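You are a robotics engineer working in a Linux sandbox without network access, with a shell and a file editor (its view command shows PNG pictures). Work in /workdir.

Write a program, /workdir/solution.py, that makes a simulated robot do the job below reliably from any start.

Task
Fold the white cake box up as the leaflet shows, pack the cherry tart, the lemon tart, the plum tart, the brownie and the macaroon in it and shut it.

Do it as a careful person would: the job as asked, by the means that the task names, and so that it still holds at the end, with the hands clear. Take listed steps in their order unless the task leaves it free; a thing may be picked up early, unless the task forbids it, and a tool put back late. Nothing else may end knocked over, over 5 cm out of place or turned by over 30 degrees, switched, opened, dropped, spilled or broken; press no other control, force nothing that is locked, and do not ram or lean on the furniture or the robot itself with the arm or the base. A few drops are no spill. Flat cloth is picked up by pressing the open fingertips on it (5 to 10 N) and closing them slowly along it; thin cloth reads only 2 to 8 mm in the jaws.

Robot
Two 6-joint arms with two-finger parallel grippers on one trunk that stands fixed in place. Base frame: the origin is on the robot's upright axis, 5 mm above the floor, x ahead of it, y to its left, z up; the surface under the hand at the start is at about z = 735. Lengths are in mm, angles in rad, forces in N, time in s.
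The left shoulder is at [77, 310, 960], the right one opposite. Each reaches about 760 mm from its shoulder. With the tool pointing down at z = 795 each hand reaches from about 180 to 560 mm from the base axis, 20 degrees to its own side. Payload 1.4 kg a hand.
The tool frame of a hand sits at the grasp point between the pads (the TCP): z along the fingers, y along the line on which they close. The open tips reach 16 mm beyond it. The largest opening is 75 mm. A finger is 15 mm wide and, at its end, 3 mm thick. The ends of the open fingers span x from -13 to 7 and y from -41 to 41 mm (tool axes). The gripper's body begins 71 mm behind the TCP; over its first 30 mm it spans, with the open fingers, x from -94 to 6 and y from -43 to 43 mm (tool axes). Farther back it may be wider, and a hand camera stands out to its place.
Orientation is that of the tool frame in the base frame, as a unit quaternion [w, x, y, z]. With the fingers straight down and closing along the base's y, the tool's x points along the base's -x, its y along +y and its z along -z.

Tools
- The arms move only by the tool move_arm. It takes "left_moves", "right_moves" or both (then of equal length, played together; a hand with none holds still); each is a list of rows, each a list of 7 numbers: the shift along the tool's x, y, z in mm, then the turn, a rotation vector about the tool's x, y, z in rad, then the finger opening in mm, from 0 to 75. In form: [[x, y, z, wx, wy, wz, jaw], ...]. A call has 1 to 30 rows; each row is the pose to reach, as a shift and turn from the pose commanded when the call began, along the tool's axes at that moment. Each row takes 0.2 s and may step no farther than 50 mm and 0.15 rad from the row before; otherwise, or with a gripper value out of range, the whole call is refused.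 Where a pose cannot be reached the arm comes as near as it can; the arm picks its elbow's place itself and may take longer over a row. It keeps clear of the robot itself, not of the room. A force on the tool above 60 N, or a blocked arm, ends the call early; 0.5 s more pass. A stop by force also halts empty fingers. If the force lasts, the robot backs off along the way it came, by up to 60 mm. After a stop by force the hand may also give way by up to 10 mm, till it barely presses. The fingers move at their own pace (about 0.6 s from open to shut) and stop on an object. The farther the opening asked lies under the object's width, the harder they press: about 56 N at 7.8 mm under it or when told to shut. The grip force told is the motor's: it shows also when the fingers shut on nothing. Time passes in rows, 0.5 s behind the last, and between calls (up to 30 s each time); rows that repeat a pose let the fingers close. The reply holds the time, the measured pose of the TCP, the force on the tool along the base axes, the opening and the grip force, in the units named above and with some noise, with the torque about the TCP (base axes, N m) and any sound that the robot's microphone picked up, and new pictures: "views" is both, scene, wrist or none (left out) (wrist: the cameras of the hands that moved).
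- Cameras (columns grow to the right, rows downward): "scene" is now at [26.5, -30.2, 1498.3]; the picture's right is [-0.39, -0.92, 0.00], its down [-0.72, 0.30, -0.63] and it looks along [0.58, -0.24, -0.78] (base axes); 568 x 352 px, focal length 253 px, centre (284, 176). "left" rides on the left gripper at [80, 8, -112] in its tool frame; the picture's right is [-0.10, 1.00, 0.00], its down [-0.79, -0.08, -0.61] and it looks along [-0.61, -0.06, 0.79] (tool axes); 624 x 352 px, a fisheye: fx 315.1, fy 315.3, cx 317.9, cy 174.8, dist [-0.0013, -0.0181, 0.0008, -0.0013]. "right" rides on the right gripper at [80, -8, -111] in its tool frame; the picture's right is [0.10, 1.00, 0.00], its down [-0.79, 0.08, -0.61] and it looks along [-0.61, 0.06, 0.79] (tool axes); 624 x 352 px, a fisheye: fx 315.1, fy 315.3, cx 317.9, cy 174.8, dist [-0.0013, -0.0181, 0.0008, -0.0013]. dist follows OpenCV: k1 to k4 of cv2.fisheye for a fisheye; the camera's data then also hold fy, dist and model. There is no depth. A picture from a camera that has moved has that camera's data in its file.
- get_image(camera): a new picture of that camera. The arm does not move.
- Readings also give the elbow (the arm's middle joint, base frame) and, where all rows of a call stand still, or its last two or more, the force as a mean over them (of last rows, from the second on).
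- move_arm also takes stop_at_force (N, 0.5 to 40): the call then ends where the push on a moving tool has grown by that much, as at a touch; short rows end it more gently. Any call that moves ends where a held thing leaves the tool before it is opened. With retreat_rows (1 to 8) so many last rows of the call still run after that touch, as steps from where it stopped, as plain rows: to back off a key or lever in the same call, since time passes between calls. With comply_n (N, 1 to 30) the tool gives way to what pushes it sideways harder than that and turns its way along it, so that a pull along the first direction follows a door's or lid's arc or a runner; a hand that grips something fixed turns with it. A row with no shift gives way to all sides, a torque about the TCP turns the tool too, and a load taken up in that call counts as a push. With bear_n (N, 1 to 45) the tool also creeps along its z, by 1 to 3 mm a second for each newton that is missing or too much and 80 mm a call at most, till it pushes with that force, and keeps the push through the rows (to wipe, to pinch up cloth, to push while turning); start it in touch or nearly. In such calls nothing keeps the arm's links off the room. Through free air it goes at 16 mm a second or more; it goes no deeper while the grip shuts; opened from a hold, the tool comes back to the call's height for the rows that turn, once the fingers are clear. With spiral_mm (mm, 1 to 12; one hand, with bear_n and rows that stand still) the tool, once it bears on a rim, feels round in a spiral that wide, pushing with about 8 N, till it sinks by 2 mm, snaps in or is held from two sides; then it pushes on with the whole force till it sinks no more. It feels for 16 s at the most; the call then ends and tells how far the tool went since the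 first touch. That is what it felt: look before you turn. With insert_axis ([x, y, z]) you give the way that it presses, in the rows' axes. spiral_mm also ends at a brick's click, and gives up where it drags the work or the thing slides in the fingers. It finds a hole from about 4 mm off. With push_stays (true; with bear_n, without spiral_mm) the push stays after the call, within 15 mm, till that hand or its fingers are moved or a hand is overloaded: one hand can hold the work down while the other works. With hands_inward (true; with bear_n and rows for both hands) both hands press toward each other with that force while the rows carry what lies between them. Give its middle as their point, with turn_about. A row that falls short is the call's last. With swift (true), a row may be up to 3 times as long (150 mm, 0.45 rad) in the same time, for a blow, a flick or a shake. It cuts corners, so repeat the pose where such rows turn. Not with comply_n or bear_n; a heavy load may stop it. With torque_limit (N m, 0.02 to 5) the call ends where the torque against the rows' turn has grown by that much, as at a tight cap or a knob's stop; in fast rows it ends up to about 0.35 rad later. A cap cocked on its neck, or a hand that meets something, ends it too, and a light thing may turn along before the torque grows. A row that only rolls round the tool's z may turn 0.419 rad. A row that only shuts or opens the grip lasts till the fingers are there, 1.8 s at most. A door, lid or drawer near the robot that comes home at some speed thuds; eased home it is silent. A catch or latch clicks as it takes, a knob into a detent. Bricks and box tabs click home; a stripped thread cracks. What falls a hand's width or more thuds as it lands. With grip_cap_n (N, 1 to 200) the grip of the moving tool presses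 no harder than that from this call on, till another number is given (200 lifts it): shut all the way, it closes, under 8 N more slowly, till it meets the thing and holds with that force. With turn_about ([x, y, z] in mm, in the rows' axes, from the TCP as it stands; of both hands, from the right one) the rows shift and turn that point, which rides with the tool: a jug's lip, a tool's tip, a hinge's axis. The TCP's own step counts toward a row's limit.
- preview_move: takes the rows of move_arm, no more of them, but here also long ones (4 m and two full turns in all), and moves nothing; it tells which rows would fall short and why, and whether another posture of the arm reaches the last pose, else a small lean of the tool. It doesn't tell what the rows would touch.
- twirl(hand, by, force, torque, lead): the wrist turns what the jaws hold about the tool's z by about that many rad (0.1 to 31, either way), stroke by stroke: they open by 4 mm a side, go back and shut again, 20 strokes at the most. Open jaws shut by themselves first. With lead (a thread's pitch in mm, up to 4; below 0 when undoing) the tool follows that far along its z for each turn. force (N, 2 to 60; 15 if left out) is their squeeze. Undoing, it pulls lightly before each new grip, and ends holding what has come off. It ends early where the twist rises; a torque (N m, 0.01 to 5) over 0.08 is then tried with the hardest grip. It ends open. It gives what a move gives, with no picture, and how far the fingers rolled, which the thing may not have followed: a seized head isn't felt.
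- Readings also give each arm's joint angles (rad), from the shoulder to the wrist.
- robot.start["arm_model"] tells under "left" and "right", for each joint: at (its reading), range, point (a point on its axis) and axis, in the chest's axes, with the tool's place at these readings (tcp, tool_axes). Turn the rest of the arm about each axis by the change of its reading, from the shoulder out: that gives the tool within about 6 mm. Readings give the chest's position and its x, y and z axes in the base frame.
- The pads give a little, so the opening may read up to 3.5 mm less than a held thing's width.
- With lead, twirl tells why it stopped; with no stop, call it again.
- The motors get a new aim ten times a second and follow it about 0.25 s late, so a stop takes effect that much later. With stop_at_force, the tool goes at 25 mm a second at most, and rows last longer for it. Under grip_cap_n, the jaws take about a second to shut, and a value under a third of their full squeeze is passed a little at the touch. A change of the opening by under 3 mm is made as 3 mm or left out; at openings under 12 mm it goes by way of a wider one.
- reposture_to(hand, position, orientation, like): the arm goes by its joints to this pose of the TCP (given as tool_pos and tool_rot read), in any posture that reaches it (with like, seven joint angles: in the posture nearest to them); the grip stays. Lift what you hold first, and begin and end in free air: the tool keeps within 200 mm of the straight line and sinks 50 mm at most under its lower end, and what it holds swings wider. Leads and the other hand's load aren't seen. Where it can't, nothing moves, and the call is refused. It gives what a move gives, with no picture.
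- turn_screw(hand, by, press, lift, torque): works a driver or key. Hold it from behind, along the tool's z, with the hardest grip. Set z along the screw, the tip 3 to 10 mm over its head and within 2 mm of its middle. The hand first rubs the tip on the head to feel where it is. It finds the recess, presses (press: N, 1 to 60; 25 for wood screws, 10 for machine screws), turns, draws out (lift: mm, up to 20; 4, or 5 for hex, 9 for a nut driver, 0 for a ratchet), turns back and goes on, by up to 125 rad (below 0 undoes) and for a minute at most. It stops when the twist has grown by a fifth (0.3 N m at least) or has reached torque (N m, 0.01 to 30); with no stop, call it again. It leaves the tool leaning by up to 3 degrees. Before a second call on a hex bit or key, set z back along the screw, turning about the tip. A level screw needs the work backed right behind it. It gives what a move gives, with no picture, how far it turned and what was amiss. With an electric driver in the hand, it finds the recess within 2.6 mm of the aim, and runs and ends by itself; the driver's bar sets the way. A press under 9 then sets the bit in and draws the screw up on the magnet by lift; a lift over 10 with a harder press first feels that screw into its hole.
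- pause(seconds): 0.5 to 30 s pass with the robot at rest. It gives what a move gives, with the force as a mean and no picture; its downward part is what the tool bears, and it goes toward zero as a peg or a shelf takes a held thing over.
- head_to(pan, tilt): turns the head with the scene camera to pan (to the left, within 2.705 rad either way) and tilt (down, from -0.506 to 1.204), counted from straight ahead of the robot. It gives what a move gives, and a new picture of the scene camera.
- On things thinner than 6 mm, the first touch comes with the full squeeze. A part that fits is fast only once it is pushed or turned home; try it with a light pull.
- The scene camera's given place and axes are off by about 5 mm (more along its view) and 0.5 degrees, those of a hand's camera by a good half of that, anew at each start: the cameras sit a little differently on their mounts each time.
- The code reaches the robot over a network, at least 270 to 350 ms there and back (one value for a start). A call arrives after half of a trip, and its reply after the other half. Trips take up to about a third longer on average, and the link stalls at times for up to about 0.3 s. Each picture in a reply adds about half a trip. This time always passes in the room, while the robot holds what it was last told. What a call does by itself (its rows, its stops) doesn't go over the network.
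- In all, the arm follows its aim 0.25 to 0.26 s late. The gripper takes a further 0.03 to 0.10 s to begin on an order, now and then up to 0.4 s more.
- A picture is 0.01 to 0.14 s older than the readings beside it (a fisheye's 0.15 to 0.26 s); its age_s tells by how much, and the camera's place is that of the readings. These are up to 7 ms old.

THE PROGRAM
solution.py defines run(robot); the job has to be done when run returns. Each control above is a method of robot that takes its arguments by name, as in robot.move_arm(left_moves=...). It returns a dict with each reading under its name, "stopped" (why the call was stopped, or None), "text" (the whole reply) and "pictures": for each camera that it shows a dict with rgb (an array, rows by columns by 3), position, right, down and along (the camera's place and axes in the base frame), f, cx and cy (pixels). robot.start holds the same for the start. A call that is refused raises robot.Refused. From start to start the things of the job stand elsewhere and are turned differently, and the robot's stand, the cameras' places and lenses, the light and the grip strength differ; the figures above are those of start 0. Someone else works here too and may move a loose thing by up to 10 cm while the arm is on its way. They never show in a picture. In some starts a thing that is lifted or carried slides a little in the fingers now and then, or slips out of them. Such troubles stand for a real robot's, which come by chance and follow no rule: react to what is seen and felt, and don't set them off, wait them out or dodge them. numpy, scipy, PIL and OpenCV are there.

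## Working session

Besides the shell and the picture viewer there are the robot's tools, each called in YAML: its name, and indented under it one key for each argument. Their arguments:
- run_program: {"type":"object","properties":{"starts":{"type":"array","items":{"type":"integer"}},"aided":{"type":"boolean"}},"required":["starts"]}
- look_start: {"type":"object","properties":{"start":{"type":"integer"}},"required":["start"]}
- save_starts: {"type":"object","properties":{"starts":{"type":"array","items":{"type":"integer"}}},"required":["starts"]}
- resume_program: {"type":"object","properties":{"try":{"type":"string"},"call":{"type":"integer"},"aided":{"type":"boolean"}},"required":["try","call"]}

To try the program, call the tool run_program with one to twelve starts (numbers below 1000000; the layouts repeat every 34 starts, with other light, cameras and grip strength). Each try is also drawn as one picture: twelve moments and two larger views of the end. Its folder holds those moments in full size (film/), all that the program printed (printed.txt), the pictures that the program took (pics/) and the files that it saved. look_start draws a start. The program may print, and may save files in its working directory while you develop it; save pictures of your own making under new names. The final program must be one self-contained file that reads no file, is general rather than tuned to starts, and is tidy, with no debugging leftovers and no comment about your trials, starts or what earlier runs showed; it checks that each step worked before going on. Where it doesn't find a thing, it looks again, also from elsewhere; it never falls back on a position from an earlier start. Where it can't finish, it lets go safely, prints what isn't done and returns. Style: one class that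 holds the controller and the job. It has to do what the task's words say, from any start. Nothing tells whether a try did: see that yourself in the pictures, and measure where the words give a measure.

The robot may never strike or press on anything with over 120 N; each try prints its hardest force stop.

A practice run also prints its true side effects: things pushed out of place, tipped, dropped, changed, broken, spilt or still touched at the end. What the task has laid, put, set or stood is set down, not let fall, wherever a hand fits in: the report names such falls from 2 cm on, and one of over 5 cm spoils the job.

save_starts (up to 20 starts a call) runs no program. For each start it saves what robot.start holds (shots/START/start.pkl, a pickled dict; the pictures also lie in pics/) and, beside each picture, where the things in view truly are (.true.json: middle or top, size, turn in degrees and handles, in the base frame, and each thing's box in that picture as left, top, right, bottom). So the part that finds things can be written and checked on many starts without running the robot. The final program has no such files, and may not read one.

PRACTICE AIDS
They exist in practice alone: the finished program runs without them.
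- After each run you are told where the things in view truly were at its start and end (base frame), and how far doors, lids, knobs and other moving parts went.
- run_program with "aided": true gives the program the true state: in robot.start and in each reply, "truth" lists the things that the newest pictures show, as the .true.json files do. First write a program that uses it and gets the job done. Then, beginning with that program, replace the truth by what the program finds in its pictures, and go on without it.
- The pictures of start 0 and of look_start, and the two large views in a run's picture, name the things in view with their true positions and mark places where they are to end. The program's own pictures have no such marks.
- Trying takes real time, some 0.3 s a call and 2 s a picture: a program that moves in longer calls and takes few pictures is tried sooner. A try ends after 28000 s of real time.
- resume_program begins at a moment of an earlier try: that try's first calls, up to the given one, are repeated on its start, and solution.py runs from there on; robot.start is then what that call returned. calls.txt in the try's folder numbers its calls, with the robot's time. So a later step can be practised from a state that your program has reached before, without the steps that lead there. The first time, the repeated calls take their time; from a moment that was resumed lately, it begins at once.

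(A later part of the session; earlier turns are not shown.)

```bash
cd /workdir/dev; cat ov.py | head -40; cat > /tmp/c.py <<'E'
from ov import *
for run in runs('167*'):
    L=load(run)
    for _,r,e in L:
        if e and e.get('tag','').endswith('tip_box') and e['args'].get('views')=='scene' or e and e.get('tag','').endswith('tip_box') and 'out of reach' in r['text']:
            s,r,e=at(L,e['n']); h='right' if 'right_moves' in e['args'] else 'left'
            s.reading.update(r)
            none=np.zeros((0,3))
            print(run[9:],h,round(s.clearance(h,S.Way(s.tool(h),0.),none)),round(s.clearance(S.OTHER[h],S.Way(s.tool(S.OTHER[h]),0.),none)),'REACH'*('out of reach' in r['text']))
E
cp /tmp/c.py c.py; python3 c.py
```

```text
"""ov.py cols scale run:cam:call ... : pictures with the filter's overlay (state after the call's look); cam in capitals: no overlay"""
import sys; sys.path.insert(0,'/workdir/dev')
from logs import *
import solution as S
class R: pass
def at(L,n,after=True):
    rb=R(); rb.start=L[0][1]; st=S.__dict__.pop('STATE',None); s=S.Dev(rb); by={e['n']:(r,e) for _,r,e in L if e}
    s.__dict__.update(copy.deepcopy(by[n+1][1]['pre'])); s.goal={h:S.Way(*g) for h,g in s.goal.items()}; r,e=by[n]
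    if not after: s.x,s.P,_,s.mount=copy.deepcopy(e['see'])
    s.log=[('',r,{})]
    return s,r,e
if __name__=='__main__':
    ims=[];lab=[];C={}; k=float(sys.argv[2])
    for a in sys.argv[3:]:
        run,c,ns=a.split(':'); run=runs(run.replace('_','_start'))[0]; L=C.setdefault(run,None) or load(run); C[run]=L
        for n in map(int,ns.split(',')):
            s,r,e=at(L,n)
            for cc,p in r['pictures'].items():
                if cc[0] in c.lower():
                    im=s.overlay(cc,p) if cc[0] in c else cv2.resize(p['rgb'],None,fx=2,fy=2,interpolation=cv2.INTER_CUBIC)
                    if cc=='scene':
                        u,v=(2*S.project(p,S.apply(S.inverse(s.camera(cc,p)),S.apply(s.box(),[0,30,0])))).astype(int); u=np.clip(u,240,896); v=np.clip(v,135,569); im=im[v-135:v+135,u-240:u+240]
                    ims.append(cv2.resize(im,(int(624*k),int(352*k)),interpolation=cv2.INTER_AREA)); lab.append(f'{run[9:]} {cc[0]}{n}')
    sheet(ims,int(sys.argv[1]),'/tmp/a.png',1,lab)
105 left 42 44 
105 right 18 16 
105 right 19 16 
105 right 18 17 
105 right 19 17 REACH
105 left 60 60 
105 left 60 60 
108 left 28 38 
108 right 9 9 REACH
108 left 60 60 
108 left 60 60 
121 right 11 12 
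122 left 41 40 
122 right 8 6 REACH
124 right 7 9 REACH
125 right 20 21 
126 right 10 8 REACH
127 right 9 9 REACH
128 right 10 12 
129 right 8 9 REACH
130 right 8 8 REACH
26 right 19 20 
```

```bash
cd /workdir/dev; cat > c.py <<'E'
from ov import *
from scipy.spatial.distance import cdist
for run in runs('167*'):
    L=load(run)
    for _,r,e in L:
        if e and e.get('tag','').endswith('tip_box') and 'right_moves' in e['args'] and (e['args'].get('views')=='scene' or 'out of reach' in r['text']):
            s,r,e=at(L,e['n']); s.reading.update(r)
            (a,al),(b,bl)=s.arm_points('right'),s.arm_points('left')
            D=cdist(a,b); i,j=np.unravel_index(D.argmin(),D.shape)
            print(run[9:],[round(x) for x in (D.min(),cdist(al,bl).min()-100,cdist(al,b).min()-55,cdist(a,bl).min()-55)],S.apply(S.inverse(s.tool('right')),a[i]).round(),S.apply(S.inverse(s.tool('left')),b[j]).round(),[l[60:160] for l in r['text'].split('\n') if 'out of reach' in l],len(e['args']['right_moves']))
E
python3 c.py
```

```text
105 [22, 31, 47, 25] [  7.  45. -74.] [ -93.  -30. -100.] [] 27
105 [23, 32, 49, 26] [ 42.  22. -98.] [ -95.  -44. -100.] [] 27
105 [24, 29, 49, 23] [ 60.  22. -98.] [-77. -44. -99.] [] 4
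105 [24, 29, 49, 23] [ 60.  22. -98.] [-77. -45. -99.] ['ow 1 (row 1: the arm would meet the other arm; short by 7.0 mm and 0.017 rad)'] 22
108 [10, 53, 73, 27] [-94. -45. -62.] [ -95.  -30. -100.] ['ow 24 (row 24: the arm would meet the other arm; short by 4.0 mm and 0.017 rad)'] 27
121 [13, 38, 67, 33] [-78. -45. -62.] [ -94.  -44. -100.] [] 27
122 [10, 45, 65, 23] [-94. -30. -62.] [ -95.  -45. -100.] ['ow 25 (row 25: the arm would meet the other arm; short by 4.0 mm and 0.017 rad)'] 27
124 [8, 50, 71, 38] [-94. -45. -61.] [ -95.  -45. -100.] ['ow 26 (row 26: the arm would meet the other arm; short by 9.0 mm and 0.07 rad)'] 27
125 [25, 41, 61, 37] [  7.  45. -88.] [ -94.  -45. -100.] [] 27
126 [11, 40, 76, 40] [-94. -45. -63.] [ -95.  -45. -100.] ['ow 27 (row 27: the arm would meet the other arm; short by 6.0 mm and 0.035 rad)'] 27
127 [12, 43, 67, 24] [-94. -45. -62.] [ -94.  -45. -100.] ['ow 26 (row 26: the arm would meet the other arm; short by 8.0 mm and 0.052 rad)'] 27
128 [13, 69, 67, 36] [-78.  44. -63.] [ -95.   46. -101.] [] 27
129 [12, 35, 77, 34] [-94. -45. -63.] [-93. -45. -99.] ['ow 27 (row 27: the arm would meet the other arm; short by 6.0 mm and 0.052 rad)'] 27
130 [11, 47, 68, 25] [-94. -29. -62.] [ -94.  -45. -100.] ['ow 25 (row 25: the arm would meet the other arm; short by 3.0 mm and 0.017 rad)'] 27
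26 [23, 45, 60, 41] [  7.  45. -88.] [ -95.  -45. -100.] [] 27
```

```bash
cd /workdir/dev; cat ed.py; cp p4_fold.py old/p4_167.py; cp p1_arm.py old/p1_167.py; cat fk.sh mk.sh part.sh e_stub.py; grep -n "hold_room" p*.py | cut -c1-150
```

```text
def sub(p,a,b):
    t=open(p).read(); assert t.count(a)==1,(p,a,t.count(a)); open(p,'w').write(t.replace(a,b))
#!/bin/bash
# compact fake runs, two at a time
cd /workdir; export OMP_NUM_THREADS=1 OPENBLAS_NUM_THREADS=1
printf '%s\n' "$@" | xargs -P2 -I{} sh -c 'python3 dev/fake.py {} > /tmp/fk_{}.txt 2>&1'
for n in "$@"; do echo "== $n: $(grep -E 'SLIDE|BOARD|EXC|FAIL|END|Error|DRAG' /tmp/fk_$n.txt | sed 's/  */ /g' | tr '\n' ';' | cut -c1-${W:-420})"; done
#!/bin/bash
# mk.sh [expfile] [run folder, call number to resume after]
cd /workdir; cat dev/p[0-9]*_*.py dev/dbg.py > dev/lib.py; cat dev/lib.py ${1:-dev/exp.py} > solution.py
if [ -n "$2" ]; then python3 - "$2" "$3" >> solution.py <<'P'
import sys,pickle,base64,zlib
L=pickle.load(open(sys.argv[1]+'/log.pkl','rb')); e=[e for _,_,e in L if e and e['n']==int(sys.argv[2])+1][0]
print('STATE=%r'%base64.b64encode(zlib.compress(pickle.dumps(e['pre']))))
P
fi
python3 -c "import solution"
#!/bin/bash
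# part.sh RUN_START CALL 'from step' 'to step'
cd /workdir; (cat dev/e_part.py; echo "FROM,TO='$3','$4'") > /tmp/e_part.py; dev/mk.sh /tmp/e_part.py runs/${1%_*}_start${1#*_} $2
def exp(s):
    s.stubborn=True; s.work()
p4_fold.py:224:    def hold_room(self, hold, points, other):
p4_fold.py:266:                own, chosen[option] = self.roomiest(holds, lambda hold: self.hold_room(hold, high, swing[-1]))
p4_fold.py:322:        def hold_room(stance, hold):
p4_fold.py:333:                least, chosen[stance] = self.roomiest(holds[stance.hand], partial(hold_room, stance))
p4_fold.py:532:                own, chosen[option] = self.roomiest(holds, lambda hold: self.hold_room(hold, points, swing[12]))
```

```bash
cd /workdir/dev; cat > /tmp/e.py <<'E'
import sys; sys.path.insert(0,'/workdir/dev')
from ed import sub
f='p4_fold.py'
sub(f,"(name == 'top' or misses > 1 or self.stubborn)","(misses > 1 or self.stubborn)")
sub(f,"""        hand, spot, headings = ('left', (u, max(v, 50)), 90 - side * np.array([30, 60, 0])) if side else ('right', (0, v + 1), (-90, -60, -120))
        holds = [Hold(OTHER[hand], *(spot - polar(5.5, heading)), heading, pitch, 0) for pitch in (38, 25, 12) for heading in headings]

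""","""        if side:
            hand, forward, kinds = 'left', 40, product((38, 25, 12), [(u, max(v, 50))], 90 - side * np.array([30, 60, 0]))
        else:
            hand, forward, kinds = 'right', -40, product([38], product((0, -30, 30), [v + 1]), (-90, -60, -120))
        holds = [Hold(OTHER[hand], *(spot - polar(5.5, heading)), heading, pitch, 0) for pitch, spot, heading in kinds]

""")
sub(f,"lambda hold: self.hold_room(hold, high, swing[-1]))","lambda hold: self.hold_room(hold, high, swing[-1], 26))")
sub(f,"(40 * PANELS[wall][2][0], 0)","(forward * PANELS[wall][2][0], 0)")
sub(f,'''    def hold_room(self, hold, points, other):
        """The room for a hold while the other hand is at a waypoint."""
        reaches = self.ease(hold.hand, self.holding(hold, 65)) > 0
        return self.room(hold.hand, [self.holding(hold, 0, PRESS)], points, other) if reaches else -1
''','''    def hold_room(self, hold, points, other, apart=0.):
        """The room for a hold while the other hand is at a waypoint; the hands are to keep so far apart besides."""
        held = self.holding(hold, 0, PRESS)
        least = self.room(hold.hand, [held], points, other) if self.ease(hold.hand, self.holding(hold, 65)) > 0 else -1
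        if least > 0:
            least = min(least, cdist(self.arm_points(hold.hand, held)[0], self.arm_points(OTHER[hold.hand], other)[0]).min() - apart)
        return least
''')
sub(f,"""        self.move(**{hand: take + swing}, speed=60, grip=30, views='scene'); rep(self,hold.hand,name,name,'inner','front','lid','back',option[0])
        self.move(**{hand: swing[::-1] + leave}, speed=60)
""","""        self.move(**{hand: take}, speed=60, grip=30)
        with suppress(Trouble):
            self.move(**{hand: swing}, speed=60, views='scene'); rep(self,hold.hand,name,name,'inner','front','lid','back',option[0])
        self.move(**{hand: swing[4::-1] + leave}, speed=60)
""")
f='p1_arm.py'
sub(f,'''        here, points, routes = self.goal[hand], self.obstacles(), []
''','''        here, points, routes = self.goal[hand], self.obstacles(), []
        tightest = min(self.clearance(hand, Way(here.pose, here.jaw), points[:0]), 0) - 5
''')
sub(f,'''            if a is None or b is None:
                continue
''','''            if a is None or b is None:
                continue
            if min(self.clearance(hand, Way(*row[:2]), points[:0]) for row in self.rows(hand, [Way(ends[0])], 200)) < tightest:
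                break
''')
E
python3 /tmp/e.py; ./mk.sh dev/e_stub.py; cat fake.py | head -60; time W=500 ./fk.sh 108 122 127 130 105 121
```

```text
"""kinematic stand-in for the robot, to catch slips in the code before a real try"""
import sys,pickle,copy; sys.path.insert(0,'/workdir'); sys.path.insert(0,'/workdir/dev')
import numpy as np, json, os
import solution as S
import glob
def scene_reply(n):
    f=f'/workdir/shots/{n%34}/parked.pkl'
    if not os.path.exists(f):
        for g in sorted(glob.glob('/workdir/runs/0[5-9]*/log.pkl')+glob.glob('/workdir/runs/[1-9]*/log.pkl')):
            if int(g.split('start')[1].split('/')[0])%34==n%34:
                r=[r for k,r,e in pickle.load(open(g,'rb')) if k=='head_to']
                if r: pickle.dump(r[0],open(f,'wb')); break
    return pickle.load(open(f,'rb'))
class FDev(S.Dev):
    def calibrate(s,h): pass
class Fake:
    Dev=FDev
    def head_to(s,**k): return {**s.rep(),'pictures':scene_reply(s.n)['pictures']}
    get_image=head_to
    class Refused(Exception): pass
    fake=True
    def __init__(s,n):
        s.n=n; n%=34; s.cap={}
        s.start=pickle.load(open(f'/workdir/shots/{n}/start.pkl','rb'))
        s.start['truth']=[t for c in('scene','left','right') for t in json.load(open(f'/workdir/shots/{n}/pics/000_{c}.true.json'))['things']]
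        s.r={k:v for k,v in s.start.items() if k!='pictures'}; s.k=S.CakeBoxPacker(s); s.T={h:s.k.forward(h,s.k.aim[h])[0] for h in S.HANDS}; s.a=dict(s.k.aim); s.r['t']=0.
        if hasattr(S,'STATE'):
            import base64,zlib; st=pickle.loads(zlib.decompress(base64.b64decode(S.STATE))); s.r=dict(st['reading'],text='',stopped=None); s.T={h:s.k.forward(h,st['aim'][h])[0] for h in S.HANDS}; s.a=dict(st['aim'])
    def rep(s): return {**s.r,'pictures':{}}
    def move_arm(s,views=None,**kw):
        for h in S.HANDS:
            rows=kw.get(h+'_moves')
            if not rows: continue
            s.cap[h]=kw.get('grip_cap_n',s.cap.get(h))
            assert len(rows)<=30; prev=np.eye(4); n=len(rows)
            for r in rows:
                M=S.pose(S.rotation(r[3:6]),r[:3]); g=S.gap(prev,M); prev=M
                assert np.linalg.norm(g[:3])<=50 and np.linalg.norm(g[3:])<=.15,g
                assert 0<=r[6]<=75
                S.SPAN+=[[-.06],[.06]]; q=s.k.solve(h,s.T[h]@M); S.SPAN-=[[-.06],[.06]]
                assert q is not None; s.a[h]=np.clip(s.a[h],q-S.JOINT_LAG,q+S.JOINT_LAG)
            s.T[h]=s.T[h]@M; s.r[h+'_joint angles']=np.insert(s.a[h],2,0).tolist(); s.r[h+'_tool_pos']=s.k.forward(h,s.a[h])[0][:3,3].tolist(); s.r[h+'_gripper_width']=max(r[6],40*(s.cap[h]==2.5)); s.r[h+'_grasp_force']=2*(r[6]<41)
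        s.r['t']+=n*.2+.9
        return s.rep()
    def __getattr__(s,n): return lambda **k: s.rep()
if __name__=='__main__':
    os.chdir('/tmp')
    for a in sys.argv[1:]:
        f=Fake(int(a)); s=S.run(f); print('== start',a); print('\n'.join(l for l in s.lines if not any(w in l for w in os.environ.get('HIDE','  bend').split(','))))
== 108:  4 DRAG [ 466.6 -127.6 190. ] -> [ 441.6 -127.6 190. ]; 26 SLIDE [ 441.6 -127.6 190. ] -> [ 415. -175. 193.]; 31 SLIDE [ 415. -175. 193.] -> [ 445. -100. 193.]; 46 SLIDE [ 445. -100. 193.] -> [ 430. -100. 185.];142 SLIDE [ 430. -100. 185.] -> [430. -75. 185.];204 SLIDE [430. -75. 185.] -> [ 430. -100. 209.];221 SLIDE [ 430. -100. 209.] -> [430. -75. 185.];304 END t 1123 cpu 64;
== 122:  24 SLIDE [427.2 -51. 186. ] -> [ 415. -100. 185.];196 SLIDE [ 415. -100. 185.] -> [460. -75. 209.];213 SLIDE [460. -75. 209.] -> [415. -75. 185.];296 END t 1089 cpu 60;
== 127:  23 SLIDE [ 482.3 -131.7 157.9] -> [ 430. -100. 185.]; 77 SLIDE [ 430. -100. 185.] -> [ 430. -125. 177.];108 SLIDE [ 430. -125. 177.] -> [ 475. -250. 161.];142 SLIDE [ 475. -250. 161.] -> [430. -75. 185.];205 SLIDE [430. -75. 185.] -> [ 415. -175. 193.];221 SLIDE [ 415. -175. 193.] -> [ 430. -100. 185.];304 END t 1108 cpu 64;
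== 130:  53 SLIDE [420.4 -83.5 194.7] -> [ 415. -125. 185.];137 SLIDE [ 415. -125. 185.] -> [415. -75. 185.];199 SLIDE [415. -75. 185.] -> [ 415. -125. 201.];215 SLIDE [ 415. -125. 201.] -> [415. -75. 185.];297 END t 1095 cpu 76;
== 105:  23 SLIDE [ 355.2 -300.5 202.2] -> [ 385. -200. 201.]; 65 SLIDE [ 385. -200. 201.] -> [ 400. -225. 185.];110 SLIDE [ 400. -225. 185.] -> [ 400. -275. 145.];144 SLIDE [ 401. -273.4 148.6] -> [ 385. -150. 209.];166 SLIDE [ 385. -150. 209.] -> [ 400. -150. 185.];210 SLIDE [ 400. -150. 185.] -> [ 385. -175. 201.];227 SLIDE [ 385. -175. 201.] -> [ 415. -125. 177.];313 END t 1142 cpu 80;
== 121:  23 SLIDE [ 480.9 -250.1 157.9] -> [ 415. -175. 201.];102 SLIDE [ 415. -175. 201.] -> [ 490. -250. 169.];135 SLIDE [ 490. -250. 169.] -> [ 415. -100. 185.];195 SLIDE [ 415. -100. 185.] -> [ 445. -150. 201.];212 SLIDE [ 445. -150. 201.] -> [ 415. -100. 185.];296 END t 1088 cpu 60;
real	3m26.513s
user	6m43.212s
sys	0m1.451s
```

```bash
cd /workdir/dev; grep -E "^ *[0-9]+  \(\(" /tmp/fk_108.txt /tmp/fk_122.txt /tmp/fk_130.txt | cut -c1-120; ./mk.sh; cat exp.py
```

```text
/tmp/fk_108.txt: 35  ((right -96 44 90 38 0) (sideR l-1/40/28 32)) room 30 cpu 5
/tmp/fk_108.txt: 90  ((left -0 -121 -90 38 0) (sideR r+1/-40/28 32)) room 6 cpu 2
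/tmp/fk_108.txt:146  ((right 92 204 90 12 0) (sideL l+1/-40/28 45)) room 21 cpu 1
/tmp/fk_108.txt:164  ((right -92 204 90 25 0) (sideR l-1/40/28 32)) room 38 cpu 1
/tmp/fk_122.txt: 29  ((right -94 45 120 25 0) (sideR l-1/40/28 32)) room 34 cpu 1
/tmp/fk_122.txt: 84  ((left -3 -122 -60 38 0) (sideL r+1/40/-20 32)) room 6 cpu 3
/tmp/fk_122.txt:138  ((right 92 204 90 12 0) (sideL l+1/-40/28 45)) room 21 cpu 0
/tmp/fk_122.txt:156  ((right -92 204 90 25 0) (sideR l-1/40/28 32)) room 39 cpu 1
/tmp/fk_130.txt: 27  ((right -96 44 90 38 0) (sideR l-1/40/28 38)) room 26 cpu 1
/tmp/fk_130.txt: 85  ((left -3 -122 -60 38 0) (sideL r+1/40/-20 32)) room 31 cpu 3
/tmp/fk_130.txt:141  ((right 92 204 90 12 0) (sideL l+1/-40/28 45)) room 27 cpu 1
/tmp/fk_130.txt:158  ((right -92 204 90 25 0) (sideR l-1/40/28 32)) room 39 cpu 1
def exp(s): s.work()
```

run_program:
  starts: [105,121,122,130,131,132,133,134,135,136,137,138]
  aided: true

```text
start 105: the program ran to its end; ended at 1706 s after 429 calls; force stops 0; side effects: cake board tipped; cake board on the floor; cake board was pushed out of place; picture: runs/168_start105/film.png
truly, at the start (base frame, mm): white cake box middle [359.0, -301.0, 733.0], turned -158.0 degrees; cherry tart middle [356.0, 164.0, 754.0], turned 152.0 degrees; white cake box inside top [360.0, -302.0, 734.0], turned -158.0 degrees; lemon tart middle [426.0, 126.0, 754.0], turned -171.0 degrees; plum tart middle [496.0, 88.0, 754.0], turned -134.0 degrees; brownie middle [352.0, 82.0, 755.0], turned 160.0 degrees; macaroon middle [431.0, 39.0, 756.0], turned 152.0 degrees; white cake box wall top middle [310.0, -179.0, 733.0], turned to 0.0 degrees (shut 90.0, open 0.0); white cake box inner wall middle [301.0, -158.0, 733.0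], turned to 0.0 degrees (shut 90.0, open 0.0); white cake box front wall middle [319.0, -202.0, 733.0], turned to -0.1 degrees (shut 90.0, open 0.0); white cake box right front ear middle [210.0, -244.0, 733.0], turned to -0.0 degrees (shut 90.0, open 0.0); white cake box right side middle [251.0, -345.0, 733.0], turned to -0.0 degrees (shut 90.0, open 0.0); white cake box left front ear middle [426.0, -156.0, 733.0], turned to -0.0 degrees (shut 90.0, open 0.0); white cake box left side middle [468.0, -257.0, 733.0], turned to -0.0 degrees (shut 90.0, open 0.0); white cake box back wall middle [400.0, -400.0, 733.0], turned to -0.0 degrees (shut 90.0, open 0.0); white cake box right back ear middle [291.0, -444.0, 733.0], turned to 0.0 degrees (shut 90.0, open 0.0)
truly, at the end (base frame, mm): white cake box middle [426.0, 93.0, 733.0], turned 172.0 degrees; cherry tart middle [462.0, 113.0, 745.0], turned 109.0 degrees; white cake box inside top [425.0, 92.0, 734.0], turned 172.0 degrees; lemon tart middle [466.0, 46.0, 745.0], turned 104.0 degrees; plum tart middle [366.0, 64.0, 745.0], turned 157.0 degrees; brownie middle [384.0, 141.0, 746.0], turned 108.0 degrees; macaroon middle [406.0, 49.0, 747.0], turned 109.0 degrees; white cake box lid flap middle [392.0, -134.0, 890.0], turned to 50.3 degrees (shut 90.0, open 0.0); white cake box right front ear middle [367.0, 186.0, 753.0], turned to 89.5 degrees (shut 90.0, open 0.0); white cake box wall top middle [438.0, 176.0, 773.0], turned to 93.1 degrees (shut 90.0, open 0.0); white cake box front wall middle [438.0, 179.0, 753.0], turned to 89.3 degrees (shut 90.0, open 0.0); white cake box inner wall middle [437.0, 172.0, 753.0], turned to 85.9 degrees (shut 90.0, open 0.0)
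truly, parts that move: white cake box wall top turns from 90 (shut) to 0 (open) degrees: 0 at the start, -0.1 to 120 on the way, 93.1 at the end; white cake box inner wall turns from 90 (shut) to 0 (open) degrees: 0 at the start, -0.9 to 110 on the way, 85.9 at the end; white cake box front wall turns from 90 (shut) to 0 (open) degrees: -0.1 at the start, -1.1 to 89.9 on the way, 89.3 at the end; white cake box right front ear turns from 90 (shut) to 0 (open) degrees: -0 at the start, -10.2 to 142.6 on the way, 89.5 at the end; white cake box right side turns from 90 (shut) to 0 (open) degrees: -0 at the start, -0 to 138.8 on the way, 89.3 at the end; white cake box left front ear turns from 90 (shut) to 0 (open) degrees: -0 at the start, -8 to 151.4 on the way, 89.5 at the end; white cake box left side turns from 90 (shut) to 0 (open) degrees: -0 at the start, -0 to 137.7 on the way, 89.4 at the end; white cake box back wall turns from 90 (shut) to 0 (open) degrees: -0 at the start, -1.6 to 91 on the way, 33.3 at the end
Not done: shut the lid.

start 121: the program ran to its end; ended at 1569 s after 403 calls; force stops 0; side effects: none; picture: runs/168_start121/film.png
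truly, at the start (base frame, mm): white cake box middle [480.0, -255.0, 745.0], turned 159.0 degrees; cherry tart middle [415.0, 105.0, 767.0], turned -130.0 degrees; white cake box inside top [479.0, -257.0, 747.0], turned 159.0 degrees; lemon tart middle [467.0, 166.0, 767.0], turned -93.0 degrees; plum tart middle [520.0, 226.0, 767.0], turned -56.0 degrees; brownie middle [495.0, 84.0, 768.0], turned -122.0 degrees; macaroon middle [554.0, 152.0, 768.0], turned -130.0 degrees; white cake box right side middle [371.0, -213.0, 745.0], turned to 0.0 degrees (shut 90.0, open 0.0); white cake box right front ear middle [410.0, -111.0, 745.0], turned to 0.0 degrees (shut 90.0, open 0.0); white cake box right back ear middle [332.0, -312.0, 745.0], turned to 0.0 degrees (shut 90.0, open 0.0); white cake box front wall middle [519.0, -155.0, 745.0], turned to -0.0 degrees (shut 90.0, open 0.0); white cake box wall top middle [528.0, -133.0, 745.0], turned to -0.0 degrees (shut 90.0, open 0.0); white cake box inner wall middle [536.0, -111.0, 745.0], turned to 0.0 degrees (shut 90.0, open 0.0); white cake box back wall middle [441.0, -355.0, 745.0], turned to -0.0 degrees (shut 90.0, open 0.0); white cake box right lid wing middle [303.0, -414.0, 745.0], turned to 0.0 degrees (shut 90.0, open 0.0); white cake box left side middle [589.0, -298.0, 745.0], turned to 0.0 degrees (shut 90.0, open 0.0)
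truly, at the end (base frame, mm): white cake box middle [423.0, -95.0, 745.0], turned 179.0 degrees; white cake box inside top [423.0, -96.0, 747.0], turned 179.0 degrees; white cake box right back ear middle [348.0, -176.0, 766.0], turned to 89.3 degrees (shut 90.0, open 0.0); white cake box back wall middle [421.0, -182.0, 766.0], turned to 87.0 degrees (shut 90.0, open 0.0); white cake box right lid wing middle [330.0, -97.0, 767.0], turned to 87.5 degrees (shut 90.0, open 0.0); white cake box right side middle [326.0, -92.0, 766.0], turned to 89.5 degrees (shut 90.0, open 0.0)
truly, parts that move: white cake box right side turns from 90 (shut) to 0 (open) degrees: 0 at the start, 0 to 138.8 on the way, 89.5 at the end; white cake box right front ear turns from 90 (shut) to 0 (open) degrees: 0 at the start, -9.4 to 144.7 on the way, 89.5 at the end; white cake box right back ear turns from 90 (shut) to 0 (open) degrees: 0 at the start, -9.4 to 172 on the way, 89.3 at the end; white cake box front wall turns from 90 (shut) to 0 (open) degrees: -0 at the start, -0.3 to 91.2 on the way, 89.3 at the end; white cake box wall top turns from 90 (shut) to 0 (open) degrees: -0 at the start, -0.1 to 122.8 on the way, 81.8 at the end; white cake box inner wall turns from 90 (shut) to 0 (open) degrees: 0 at the start, -1 to 109.1 on the way, 97.2 at the end; white cake box back wall turns from 90 (shut) to 0 (open) degrees: -0 at the start, -2.7 to 90.7 on the way, 87 at the end; white cake box right lid wing turns from 90 (shut) to 0 (open) degrees: 0 at the start, 0 to 164.3 on the way, 87.5 at the end
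The box is folded, packed and shut.

start 122: the program ran to its end; ended at 1395 s after 351 calls; force stops 0; side effects: none; picture: runs/168_start122/film.png
truly, at the start (base frame, mm): white cake box middle [417.0, -49.0, 747.0], turned -174.0 degrees; cherry tart middle [408.0, 350.0, 768.0], turned 107.0 degrees; white cake box inside top [418.0, -50.0, 749.0], turned -174.0 degrees; lemon tart middle [430.0, 273.0, 768.0], turned 144.0 degrees; plum tart middle [453.0, 196.0, 768.0], turned -179.0 degrees; brownie middle [346.0, 294.0, 770.0], turned 115.0 degrees; macaroon middle [372.0, 208.0, 770.0], turned 107.0 degrees; white cake box right side middle [301.0, -61.0, 747.0], turned to 0.0 degrees (shut 90.0, open 0.0); white cake box right front ear middle [290.0, 47.0, 747.0], turned to 0.0 degrees (shut 90.0, open 0.0); white cake box right back ear middle [312.0, -167.0, 747.0], turned to 0.0 degrees (shut 90.0, open 0.0); white cake box front wall middle [406.0, 58.0, 747.0], turned to -0.0 degrees (shut 90.0, open 0.0); white cake box wall top middle [404.0, 82.0, 747.0], turned to -0.0 degrees (shut 90.0, open 0.0); white cake box inner wall middle [401.0, 105.0, 747.0], turned to 0.0 degrees (shut 90.0, open 0.0); white cake box back wall middle [429.0, -155.0, 747.0], turned to -0.0 degrees (shut 90.0, open 0.0); cooling board middle [395.0, 262.0, 752.0], turned -163.0 degrees; white cake box right lid wing middle [332.0, -271.0, 747.0], turned to 0.0 degrees (shut 90.0, open 0.0)
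truly, at the end (base frame, mm): white cake box middle [422.0, -76.0, 747.0], turned -174.0 degrees; white cake box inside top [422.0, -77.0, 749.0], turned -174.0 degrees; cooling board middle [395.0, 262.0, 752.0], turned -163.0 degrees; white cake box right back ear middle [357.0, -166.0, 768.0], turned to 89.3 degrees (shut 90.0, open 0.0); white cake box back wall middle [431.0, -163.0, 768.0], turned to 87.1 degrees (shut 90.0, open 0.0); white cake box right lid wing middle [330.0, -90.0, 769.0], turned to 87.9 degrees (shut 90.0, open 0.0)
truly, parts that move: white cake box right side turns from 90 (shut) to 0 (open) degrees: 0 at the start, 0 to 139 on the way, 89.5 at the end; white cake box right front ear turns from 90 (shut) to 0 (open) degrees: 0 at the start, -9.9 to 150 on the way, 89.5 at the end; white cake box right back ear turns from 90 (shut) to 0 (open) degrees: 0 at the start, -9.9 to 172 on the way, 89.3 at the end; white cake box front wall turns from 90 (shut) to 0 (open) degrees: -0 at the start, -1.5 to 91.3 on the way, 89.3 at the end; white cake box wall top turns from 90 (shut) to 0 (open) degrees: -0 at the start, -0 to 122.4 on the way, 90.5 at the end; white cake box inner wall turns from 90 (shut) to 0 (open) degrees: 0 at the start, -0.8 to 110.5 on the way, 88.6 at the end; white cake box back wall turns from 90 (shut) to 0 (open) degrees: -0 at the start, -2.6 to 90.7 on the way, 87.1 at the end; white cake box right lid wing turns from 90 (shut) to 0 (open) degrees: 0 at the start, 0 to 162.7 on the way, 87.9 at the end
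The box is folded, packed and shut.

start 130: the program ran to its end; ended at 1415 s after 368 calls; force stops 0; side effects: plum tart broken; picture: runs/168_start130/film.png
truly, at the start (base frame, mm): white cake box middle [420.0, -83.0, 749.0], turned -165.0 degrees; cherry tart middle [314.0, 300.0, 771.0], turned 163.0 degrees; white cake box inside top [421.0, -85.0, 751.0], turned -165.0 degrees; lemon tart middle [390.0, 276.0, 771.0], turned -160.0 degrees; plum tart middle [466.0, 252.0, 771.0], turned -123.0 degrees; brownie middle [325.0, 218.0, 772.0], turned 171.0 degrees; macaroon middle [411.0, 191.0, 772.0], turned 163.0 degrees; white cake box right front ear middle [279.0, -9.0, 749.0], turned to 0.0 degrees (shut 90.0, open 0.0); white cake box right side middle [307.0, -114.0, 749.0], turned to 0.0 degrees (shut 90.0, open 0.0); white cake box front wall middle [392.0, 21.0, 749.0], turned to -0.0 degrees (shut 90.0, open 0.0); white cake box wall top middle [386.0, 44.0, 749.0], turned to -0.0 degrees (shut 90.0, open 0.0); white cake box inner wall middle [379.0, 66.0, 749.0], turned to 0.0 degrees (shut 90.0, open 0.0); cooling board middle [379.0, 241.0, 754.0], turned -107.0 degrees; white cake box right back ear middle [336.0, -217.0, 749.0], turned to 0.0 degrees (shut 90.0, open 0.0); white cake box left front ear middle [504.0, 53.0, 749.0], turned to 0.0 degrees (shut 90.0, open 0.0); white cake box back wall middle [449.0, -186.0, 749.0], turned to -0.0 degrees (shut 90.0, open 0.0)
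truly, at the end (base frame, mm): white cake box middle [418.0, -78.0, 749.0], turned -176.0 degrees; white cake box inside top [418.0, -79.0, 751.0], turned -176.0 degrees; cooling board middle [379.0, 241.0, 754.0], turned -107.0 degrees; white cake box right back ear middle [350.0, -166.0, 770.0], turned to 89.3 degrees (shut 90.0, open 0.0); white cake box back wall middle [424.0, -165.0, 770.0], turned to 87.1 degrees (shut 90.0, open 0.0)
truly, parts that move: white cake box right front ear turns from 90 (shut) to 0 (open) degrees: 0 at the start, -9.5 to 146 on the way, 89.5 at the end; white cake box right side turns from 90 (shut) to 0 (open) degrees: 0 at the start, 0 to 138.8 on the way, 89.6 at the end; white cake box front wall turns from 90 (shut) to 0 (open) degrees: -0 at the start, -0.1 to 91.5 on the way, 89.3 at the end; white cake box wall top turns from 90 (shut) to 0 (open) degrees: -0 at the start, -0 to 130.2 on the way, 91.1 at the end; white cake box inner wall turns from 90 (shut) to 0 (open) degrees: 0 at the start, -1.3 to 110.6 on the way, 88.2 at the end; white cake box right back ear turns from 90 (shut) to 0 (open) degrees: 0 at the start, -9.4 to 172 on the way, 89.3 at the end; white cake box left front ear turns from 90 (shut) to 0 (open) degrees: 0 at the start, -23.9 to 150.2 on the way, 89.5 at the end; white cake box back wall turns from 90 (shut) to 0 (open) degrees: -0 at the start, -3.4 to 90.8 on the way, 87.1 at the end
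The box is folded, packed and shut.

start 131: the program ran to its end; ended at 1147 s after 273 calls; force stops 0; side effects: none; picture: runs/168_start131/film.png
truly, at the start (base frame, mm): white cake box middle [478.0, -219.0, 743.0], turned 169.0 degrees; cherry tart middle [523.0, 82.0, 765.0], turned -128.0 degrees; white cake box inside top [478.0, -220.0, 745.0], turned 169.0 degrees; lemon tart middle [573.0, 145.0, 765.0], turned -91.0 degrees; plum tart middle [623.0, 207.0, 765.0], turned -54.0 degrees; brownie middle [604.0, 64.0, 766.0], turned -120.0 degrees; macaroon middle [660.0, 134.0, 766.0], turned -128.0 degrees; white cake box right front ear middle [383.0, -90.0, 743.0], turned to 0.0 degrees (shut 90.0, open 0.0); white cake box right side middle [363.0, -197.0, 743.0], turned to 0.0 degrees (shut 90.0, open 0.0); white cake box right back ear middle [344.0, -302.0, 743.0], turned to 0.0 degrees (shut 90.0, open 0.0); white cake box front wall middle [498.0, -113.0, 743.0], turned to -0.0 degrees (shut 90.0, open 0.0); white cake box wall top middle [502.0, -90.0, 743.0], turned to -0.0 degrees (shut 90.0, open 0.0); white cake box inner wall middle [507.0, -67.0, 743.0], turned to 0.0 degrees (shut 90.0, open 0.0); cooling board middle [602.0, 122.0, 748.0], turned -38.0 degrees; white cake box back wall middle [458.0, -324.0, 743.0], turned to -0.0 degrees (shut 90.0, open 0.0); white cake box right lid wing middle [333.0, -407.0, 743.0], turned to 0.0 degrees (shut 90.0, open 0.0)
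truly, at the end (base frame, mm): white cake box middle [421.0, -72.0, 743.0], turned -174.0 degrees; white cake box inside top [421.0, -74.0, 745.0], turned -174.0 degrees; white cake box right back ear middle [356.0, -163.0, 764.0], turned to 89.3 degrees (shut 90.0, open 0.0); white cake box back wall middle [429.0, -160.0, 764.0], turned to 87.0 degrees (shut 90.0, open 0.0)
truly, parts that move: white cake box right front ear turns from 90 (shut) to 0 (open) degrees: 0 at the start, -16.6 to 153.5 on the way, 89.5 at the end; white cake box right side turns from 90 (shut) to 0 (open) degrees: 0 at the start, 0 to 141.8 on the way, 89.6 at the end; white cake box right back ear turns from 90 (shut) to 0 (open) degrees: 0 at the start, -16.5 to 172 on the way, 89.3 at the end; white cake box front wall turns from 90 (shut) to 0 (open) degrees: -0 at the start, -0.1 to 90.8 on the way, 89.3 at the end; white cake box wall top turns from 90 (shut) to 0 (open) degrees: -0 at the start, -0 to 122 on the way, 93 at the end; white cake box inner wall turns from 90 (shut) to 0 (open) degrees: 0 at the start, -1.2 to 109.4 on the way, 86 at the end; white cake box back wall turns from 90 (shut) to 0 (open) degrees: -0 at the start, -0.1 to 90.8 on the way, 87 at the end; white cake box right lid wing turns from 90 (shut) to 0 (open) degrees: 0 at the start, 0 to 163.2 on the way, 88.1 at the end
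The box is folded, packed and shut.

start 132: the program ran to its end; ended at 1518 s after 364 calls; force stops 0; side effects: none; picture: runs/168_start132/film.png
truly, at the start (base frame, mm): white cake box middle [485.0, -19.0, 738.0], turned -168.0 degrees; cherry tart middle [411.0, 355.0, 759.0], turned 155.0 degrees; white cake box inside top [486.0, -21.0, 740.0], turned -168.0 degrees; lemon tart middle [483.0, 320.0, 759.0], turned -168.0 degrees; plum tart middle [555.0, 286.0, 759.0], turned -131.0 degrees; brownie middle [411.0, 272.0, 761.0], turned 163.0 degrees; macaroon middle [492.0, 233.0, 761.0], turned 155.0 degrees; white cake box right front ear middle [349.0, 64.0, 738.0], turned to 0.0 degrees (shut 90.0, open 0.0); white cake box right side middle [370.0, -42.0, 738.0], turned to 0.0 degrees (shut 90.0, open 0.0); white cake box right back ear middle [392.0, -147.0, 738.0], turned to 0.0 degrees (shut 90.0, open 0.0); white cake box front wall middle [464.0, 86.0, 738.0], turned to -0.0 degrees (shut 90.0, open 0.0); white cake box wall top middle [459.0, 110.0, 738.0], turned to -0.0 degrees (shut 90.0, open 0.0); cooling board middle [468.0, 287.0, 743.0], turned -115.0 degrees; white cake box inner wall middle [454.0, 133.0, 738.0], turned to 0.0 degrees (shut 90.0, open 0.0); white cake box back wall middle [507.0, -124.0, 738.0], turned to -0.0 degrees (shut 90.0, open 0.0); white cake box right lid wing middle [422.0, -248.0, 738.0], turned to 0.0 degrees (shut 90.0, open 0.0)
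truly, at the end (base frame, mm): white cake box middle [422.0, -72.0, 738.0], turned -175.0 degrees; white cake box inside top [422.0, -73.0, 740.0], turned -175.0 degrees; cooling board middle [468.0, 287.0, 743.0], turned -115.0 degrees; white cake box right back ear middle [355.0, -161.0, 758.0], turned to 89.3 degrees (shut 90.0, open 0.0); white cake box back wall middle [429.0, -159.0, 759.0], turned to 87.1 degrees (shut 90.0, open 0.0)
truly, parts that move: white cake box right front ear turns from 90 (shut) to 0 (open) degrees: 0 at the start, -11.9 to 146.4 on the way, 89.5 at the end; white cake box right side turns from 90 (shut) to 0 (open) degrees: 0 at the start, 0 to 139.8 on the way, 90 at the end; white cake box right back ear turns from 90 (shut) to 0 (open) degrees: 0 at the start, -11.5 to 172 on the way, 89.3 at the end; white cake box front wall turns from 90 (shut) to 0 (open) degrees: -0 at the start, -0.3 to 89.8 on the way, 89.3 at the end; white cake box wall top turns from 90 (shut) to 0 (open) degrees: -0 at the start, -0.1 to 122 on the way, 91 at the end; white cake box inner wall turns from 90 (shut) to 0 (open) degrees: 0 at the start, -0.9 to 110 on the way, 88 at the end; white cake box back wall turns from 90 (shut) to 0 (open) degrees: -0 at the start, -2.8 to 90.7 on the way, 87.1 at the end; white cake box right lid wing turns from 90 (shut) to 0 (open) degrees: 0 at the start, 0 to 162 on the way, 89.1 at the end
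The box is folded, packed and shut.

start 133: the program ran to its end; ended at 1302 s after 323 calls; force stops 1, the hardest at 75 N; side effects: none; picture: runs/168_start133/film.png
truly, at the start (base frame, mm): white cake box middle [410.0, -6.0, 733.0], turned -164.0 degrees; cherry tart middle [317.0, 403.0, 754.0], turned 107.0 degrees; white cake box inside top [411.0, -7.0, 734.0], turned -164.0 degrees; lemon tart middle [339.0, 326.0, 754.0], turned 144.0 degrees; plum tart middle [361.0, 250.0, 754.0], turned -179.0 degrees; brownie middle [255.0, 349.0, 755.0], turned 115.0 degrees; macaroon middle [280.0, 262.0, 756.0], turned 107.0 degrees; white cake box right front ear middle [268.0, 67.0, 733.0], turned to 0.0 degrees (shut 90.0, open 0.0); cooling board middle [304.0, 316.0, 737.0], turned -163.0 degrees; white cake box right side middle [297.0, -38.0, 733.0], turned to 0.0 degrees (shut 90.0, open 0.0); white cake box front wall middle [381.0, 97.0, 733.0], turned to -0.0 degrees (shut 90.0, open 0.0); white cake box wall top middle [374.0, 120.0, 733.0], turned to -0.0 degrees (shut 90.0, open 0.0); white cake box inner wall middle [368.0, 143.0, 733.0], turned to 0.0 degrees (shut 90.0, open 0.0); white cake box right back ear middle [327.0, -140.0, 733.0], turned to 0.0 degrees (shut 90.0, open 0.0); white cake box back wall middle [440.0, -109.0, 733.0], turned to -0.0 degrees (shut 90.0, open 0.0); white cake box left front ear middle [493.0, 131.0, 733.0], turned to 0.0 degrees (shut 90.0, open 0.0)
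truly, at the end (base frame, mm): white cake box middle [405.0, -87.0, 733.0], turned -178.0 degrees; white cake box inside top [405.0, -89.0, 734.0], turned -178.0 degrees; cooling board middle [304.0, 316.0, 737.0], turned -164.0 degrees; white cake box right back ear middle [334.0, -173.0, 753.0], turned to 89.4 degrees (shut 90.0, open 0.0); white cake box back wall middle [408.0, -175.0, 753.0], turned to 88.0 degrees (shut 90.0, open 0.0)
truly, parts that move: white cake box right front ear turns from 90 (shut) to 0 (open) degrees: 0 at the start, -24.7 to 147.3 on the way, 89.5 at the end; white cake box right side turns from 90 (shut) to 0 (open) degrees: 0 at the start, 0 to 144.9 on the way, 89.8 at the end; white cake box front wall turns from 90 (shut) to 0 (open) degrees: -0 at the start, -0.1 to 91.3 on the way, 89.3 at the end; white cake box wall top turns from 90 (shut) to 0 (open) degrees: -0 at the start, -0 to 119.9 on the way, 93.2 at the end; white cake box inner wall turns from 90 (shut) to 0 (open) degrees: 0 at the start, -1.1 to 114.2 on the way, 85.8 at the end; white cake box right back ear turns from 90 (shut) to 0 (open) degrees: 0 at the start, -24.6 to 172 on the way, 89.4 at the end; white cake box back wall turns from 90 (shut) to 0 (open) degrees: -0 at the start, -0.1 to 90.7 on the way, 88 at the end; white cake box left front ear turns from 90 (shut) to 0 (open) degrees: 0 at the start, -15.6 to 141.5 on the way, 89.5 at the end
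The box is folded, packed and shut.

start 134: the program ran to its end; ended at 937 s after 201 calls; force stops 1, the hardest at 60 N; side effects: none; picture: runs/168_start134/film.png
truly, at the start (base frame, mm): white cake box middle [437.0, -155.0, 745.0], turned -154.0 degrees; cherry tart middle [516.0, 118.0, 767.0], turned 8.0 degrees; white cake box inside top [438.0, -157.0, 747.0], turned -154.0 degrees; lemon tart middle [436.0, 108.0, 767.0], turned 45.0 degrees; plum tart middle [357.0, 98.0, 767.0], turned 82.0 degrees; brownie middle [470.0, 187.0, 768.0], turned 16.0 degrees; macaroon middle [381.0, 176.0, 768.0], turned 8.0 degrees; white cake box right front ear middle [284.0, -110.0, 745.0], turned to 0.0 degrees (shut 90.0, open 0.0); cooling board middle [431.0, 144.0, 750.0], turned 98.0 degrees; white cake box front wall middle [389.0, -59.0, 745.0], turned to -0.0 degrees (shut 90.0, open 0.0); white cake box wall top middle [379.0, -38.0, 745.0], turned to -0.0 degrees (shut 90.0, open 0.0); white cake box inner wall middle [368.0, -17.0, 745.0], turned to 0.0 degrees (shut 90.0, open 0.0); white cake box right side middle [332.0, -208.0, 745.0], turned to 0.0 degrees (shut 90.0, open 0.0); white cake box left front ear middle [493.0, -6.0, 745.0], turned to 0.0 degrees (shut 90.0, open 0.0); white cake box right back ear middle [380.0, -303.0, 745.0], turned to 0.0 degrees (shut 90.0, open 0.0); white cake box left side middle [542.0, -103.0, 745.0], turned to 0.0 degrees (shut 90.0, open 0.0)
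truly, at the end (base frame, mm): white cake box middle [445.0, -225.0, 745.0], turned 174.0 degrees; cherry tart middle [516.0, 118.0, 767.0], turned 8.0 degrees; white cake box inside top [445.0, -227.0, 747.0], turned 174.0 degrees; lemon tart middle [436.0, 108.0, 767.0], turned 45.0 degrees; plum tart middle [357.0, 98.0, 767.0], turned 82.0 degrees; brownie middle [470.0, 187.0, 768.0], turned 16.0 degrees; macaroon middle [381.0, 176.0, 768.0], turned 8.0 degrees; white cake box right lid wing middle [315.0, -424.0, 745.0], turned to 0.2 degrees (shut 90.0, open 0.0); white cake box lid flap middle [411.0, -530.0, 745.0], turned to 0.0 degrees (shut 90.0, open 0.0); white cake box lid middle [422.0, -433.0, 745.0], turned to 0.0 degrees (shut 90.0, open 0.0); white cake box right back ear middle [361.0, -300.0, 768.0], turned to 88.7 degrees (shut 90.0, open 0.0); white cake box back wall middle [433.0, -332.0, 745.0], turned to -0.0 degrees (shut 90.0, open 0.0); white cake box right side middle [347.0, -214.0, 766.0], turned to 84.2 degrees (shut 90.0, open 0.0); white cake box left lid wing middle [529.0, -448.0, 745.0], turned to 0.3 degrees (shut 90.0, open 0.0); white cake box left back ear middle [510.0, -316.0, 767.0], turned to 89.0 degrees (shut 90.0, open 0.0); white cake box right front ear middle [382.0, -131.0, 768.0], turned to 82.6 degrees (shut 90.0, open 0.0)
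truly, parts that move: white cake box right front ear turns from 90 (shut) to 0 (open) degrees: 0 at the start, -16.4 to 151.6 on the way, 82.6 at the end; white cake box front wall turns from 90 (shut) to 0 (open) degrees: -0 at the start, -0.1 to 83.6 on the way, 39.1 at the end; white cake box wall top turns from 90 (shut) to 0 (open) degrees: -0 at the start, -0 to 123.4 on the way, 41 at the end; white cake box inner wall turns from 90 (shut) to 0 (open) degrees: 0 at the start, -1.2 to 115.8 on the way, 68.5 at the end; white cake box right side turns from 90 (shut) to 0 (open) degrees: 0 at the start, 0 to 143.7 on the way, 84.2 at the end; white cake box left front ear turns from 90 (shut) to 0 (open) degrees: 0 at the start, -23.2 to 144.1 on the way, 82.9 at the end; white cake box right back ear turns from 90 (shut) to 0 (open) degrees: 0 at the start, -16.7 to 172 on the way, 88.7 at the end; white cake box left side turns from 90 (shut) to 0 (open) degrees: 0 at the start, 0 to 146.5 on the way, 86.5 at the end
Not done: roll the inner wall over and lock its tabs, fold the right wing in, fold the left wing in, fold the flap in, fold the back wall up, bring the box to where it can be shut, pack the cherry tart, pack the lemon tart, pack the plum tart, pack the brownie, pack the macaroon, shut the lid.

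start 135: the program ran to its end; ended at 1155 s after 268 calls; force stops 1, the hardest at 60 N; side effects: none; picture: runs/168_start135/film.png
truly, at the start (base frame, mm): white cake box middle [479.0, -208.0, 740.0], turned 158.0 degrees; cherry tart middle [729.0, 100.0, 761.0], turned 14.0 degrees; white cake box inside top [479.0, -209.0, 742.0], turned 158.0 degrees; lemon tart middle [651.0, 82.0, 761.0], turned 51.0 degrees; plum tart middle [573.0, 64.0, 761.0], turned 88.0 degrees; brownie middle [677.0, 164.0, 763.0], turned 22.0 degrees; macaroon middle [589.0, 144.0, 763.0], turned 14.0 degrees; white cake box right side middle [371.0, -163.0, 740.0], turned to 0.0 degrees (shut 90.0, open 0.0); white cake box right back ear middle [331.0, -262.0, 740.0], turned to 0.0 degrees (shut 90.0, open 0.0); white cake box right front ear middle [413.0, -63.0, 740.0], turned to 0.0 degrees (shut 90.0, open 0.0); white cake box back wall middle [438.0, -307.0, 740.0], turned to -0.0 degrees (shut 90.0, open 0.0); white cake box right lid wing middle [299.0, -363.0, 740.0], turned to 0.0 degrees (shut 90.0, open 0.0); white cake box front wall middle [520.0, -109.0, 740.0], turned to -0.0 degrees (shut 90.0, open 0.0); white cake box wall top middle [529.0, -87.0, 740.0], turned to -0.0 degrees (shut 90.0, open 0.0); white cake box inner wall middle [538.0, -65.0, 740.0], turned to 0.0 degrees (shut 90.0, open 0.0); cooling board middle [642.0, 118.0, 745.0], turned 104.0 degrees
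truly, at the end (base frame, mm): white cake box middle [511.0, -284.0, 740.0], turned -171.0 degrees; cherry tart middle [721.0, 100.0, 761.0], turned 13.0 degrees; white cake box inside top [511.0, -286.0, 742.0], turned -171.0 degrees; lemon tart middle [642.0, 82.0, 761.0], turned 50.0 degrees; plum tart middle [565.0, 65.0, 761.0], turned 87.0 degrees; brownie middle [669.0, 165.0, 763.0], turned 21.0 degrees; macaroon middle [582.0, 145.0, 763.0], turned 13.0 degrees; white cake box right lid wing middle [438.0, -511.0, 740.0], turned to 0.1 degrees (shut 90.0, open 0.0); white cake box right back ear middle [448.0, -379.0, 764.0], turned to 89.3 degrees (shut 90.0, open 0.0); white cake box right side middle [412.0, -300.0, 761.0], turned to 80.9 degrees (shut 90.0, open 0.0); white cake box back wall middle [528.0, -390.0, 740.0], turned to -0.0 degrees (shut 90.0, open 0.0); white cake box lid middle [544.0, -491.0, 740.0], turned to 0.0 degrees (shut 90.0, open 0.0); white cake box right front ear middle [423.0, -210.0, 764.0], turned to 80.9 degrees (shut 90.0, open 0.0); white cake box lid flap middle [560.0, -587.0, 740.0], turned to 0.0 degrees (shut 90.0, open 0.0); white cake box inner wall middle [494.0, -183.0, 791.0], turned to 54.3 degrees (shut 90.0, open 0.0)
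truly, parts that move: white cake box right side turns from 90 (shut) to 0 (open) degrees: 0 at the start, 0 to 141.3 on the way, 80.9 at the end; white cake box right back ear turns from 90 (shut) to 0 (open) degrees: 0 at the start, -14.7 to 172 on the way, 89.3 at the end; white cake box right front ear turns from 90 (shut) to 0 (open) degrees: 0 at the start, -14.7 to 149.2 on the way, 80.9 at the end; white cake box back wall turns from 90 (shut) to 0 (open) degrees: -0 at the start, -0 to 0.1 on the way, -0 at the end; white cake box right lid wing turns from 90 (shut) to 0 (open) degrees: 0 at the start, 0 to 0.1 on the way, 0.1 at the end; white cake box front wall turns from 90 (shut) to 0 (open) degrees: -0 at the start, -0.1 to 89.5 on the way, 45.8 at the end; white cake box wall top turns from 90 (shut) to 0 (open) degrees: -0 at the start, -0 to 118.8 on the way, 34 at the end; white cake box inner wall turns from 90 (shut) to 0 (open) degrees: 0 at the start, -0.9 to 109.6 on the way, 54.3 at the end
Not done: roll the inner wall over and lock its tabs, fold the right wing in, fold the left wing in, fold the flap in, fold the back wall up, bring the box to where it can be shut, pack the cherry tart, pack the lemon tart, pack the plum tart, pack the brownie, pack the macaroon, shut the lid.

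start 136: the program ran to its end; ended at 1391 s after 344 calls; force stops 1, the hardest at 60 N; side effects: none; picture: runs/168_start136/film.png
truly, at the start (base frame, mm): white cake box middle [455.0, -252.0, 736.0], turned 179.0 degrees; cherry tart middle [754.0, 150.0, 758.0], turned 83.0 degrees; white cake box inside top [455.0, -254.0, 738.0], turned 179.0 degrees; lemon tart middle [743.0, 71.0, 758.0], turned 120.0 degrees; plum tart middle [731.0, -8.0, 758.0], turned 157.0 degrees; brownie middle [675.0, 125.0, 759.0], turned 91.0 degrees; macaroon middle [663.0, 36.0, 759.0], turned 83.0 degrees; white cake box right front ear middle [340.0, -141.0, 736.0], turned to 0.0 degrees (shut 90.0, open 0.0); white cake box right side middle [338.0, -250.0, 736.0], turned to 0.0 degrees (shut 90.0, open 0.0); white cake box front wall middle [457.0, -145.0, 736.0], turned to -0.0 degrees (shut 90.0, open 0.0); white cake box wall top middle [458.0, -121.0, 736.0], turned to -0.0 degrees (shut 90.0, open 0.0); white cake box inner wall middle [458.0, -98.0, 736.0], turned to 0.0 degrees (shut 90.0, open 0.0); white cake box right back ear middle [336.0, -356.0, 736.0], turned to 0.0 degrees (shut 90.0, open 0.0); white cake box back wall middle [453.0, -359.0, 736.0], turned to -0.0 degrees (shut 90.0, open 0.0); white cake box left front ear middle [574.0, -146.0, 736.0], turned to 0.0 degrees (shut 90.0, open 0.0); white cake box right lid wing middle [343.0, -462.0, 736.0], turned to 0.0 degrees (shut 90.0, open 0.0)
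truly, at the end (base frame, mm): white cake box middle [437.0, -134.0, 736.0], turned 171.0 degrees; white cake box inside top [437.0, -136.0, 738.0], turned 171.0 degrees; lemon tart middle [493.0, -107.0, 749.0], turned 42.0 degrees; brownie middle [399.0, -93.0, 750.0], turned 8.0 degrees; white cake box right back ear middle [352.0, -205.0, 757.0], turned to 89.3 degrees (shut 90.0, open 0.0); white cake box back wall middle [424.0, -221.0, 757.0], turned to 87.1 degrees (shut 90.0, open 0.0); white cake box right lid wing middle [345.0, -125.0, 759.0], turned to 89.6 degrees (shut 90.0, open 0.0)
truly, parts that move: white cake box right front ear turns from 90 (shut) to 0 (open) degrees: 0 at the start, -14.9 to 146.2 on the way, 89.5 at the end; white cake box right side turns from 90 (shut) to 0 (open) degrees: 0 at the start, 0 to 141.4 on the way, 89.5 at the end; white cake box front wall turns from 90 (shut) to 0 (open) degrees: -0 at the start, -0.1 to 91 on the way, 89.3 at the end; white cake box wall top turns from 90 (shut) to 0 (open) degrees: -0 at the start, -0.1 to 123 on the way, 92.2 at the end; white cake box inner wall turns from 90 (shut) to 0 (open) degrees: 0 at the start, -1.1 to 108.6 on the way, 86.9 at the end; white cake box right back ear turns from 90 (shut) to 0 (open) degrees: 0 at the start, -14.8 to 172 on the way, 89.3 at the end; white cake box back wall turns from 90 (shut) to 0 (open) degrees: -0 at the start, -0.2 to 90.8 on the way, 87.1 at the end; white cake box left front ear turns from 90 (shut) to 0 (open) degrees: 0 at the start, -22.1 to 151 on the way, 89.5 at the end
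The box is folded, packed and shut.

start 137: the program ran to its end; ended at 1173 s after 289 calls; force stops 0; side effects: none; picture: runs/168_start137/film.png
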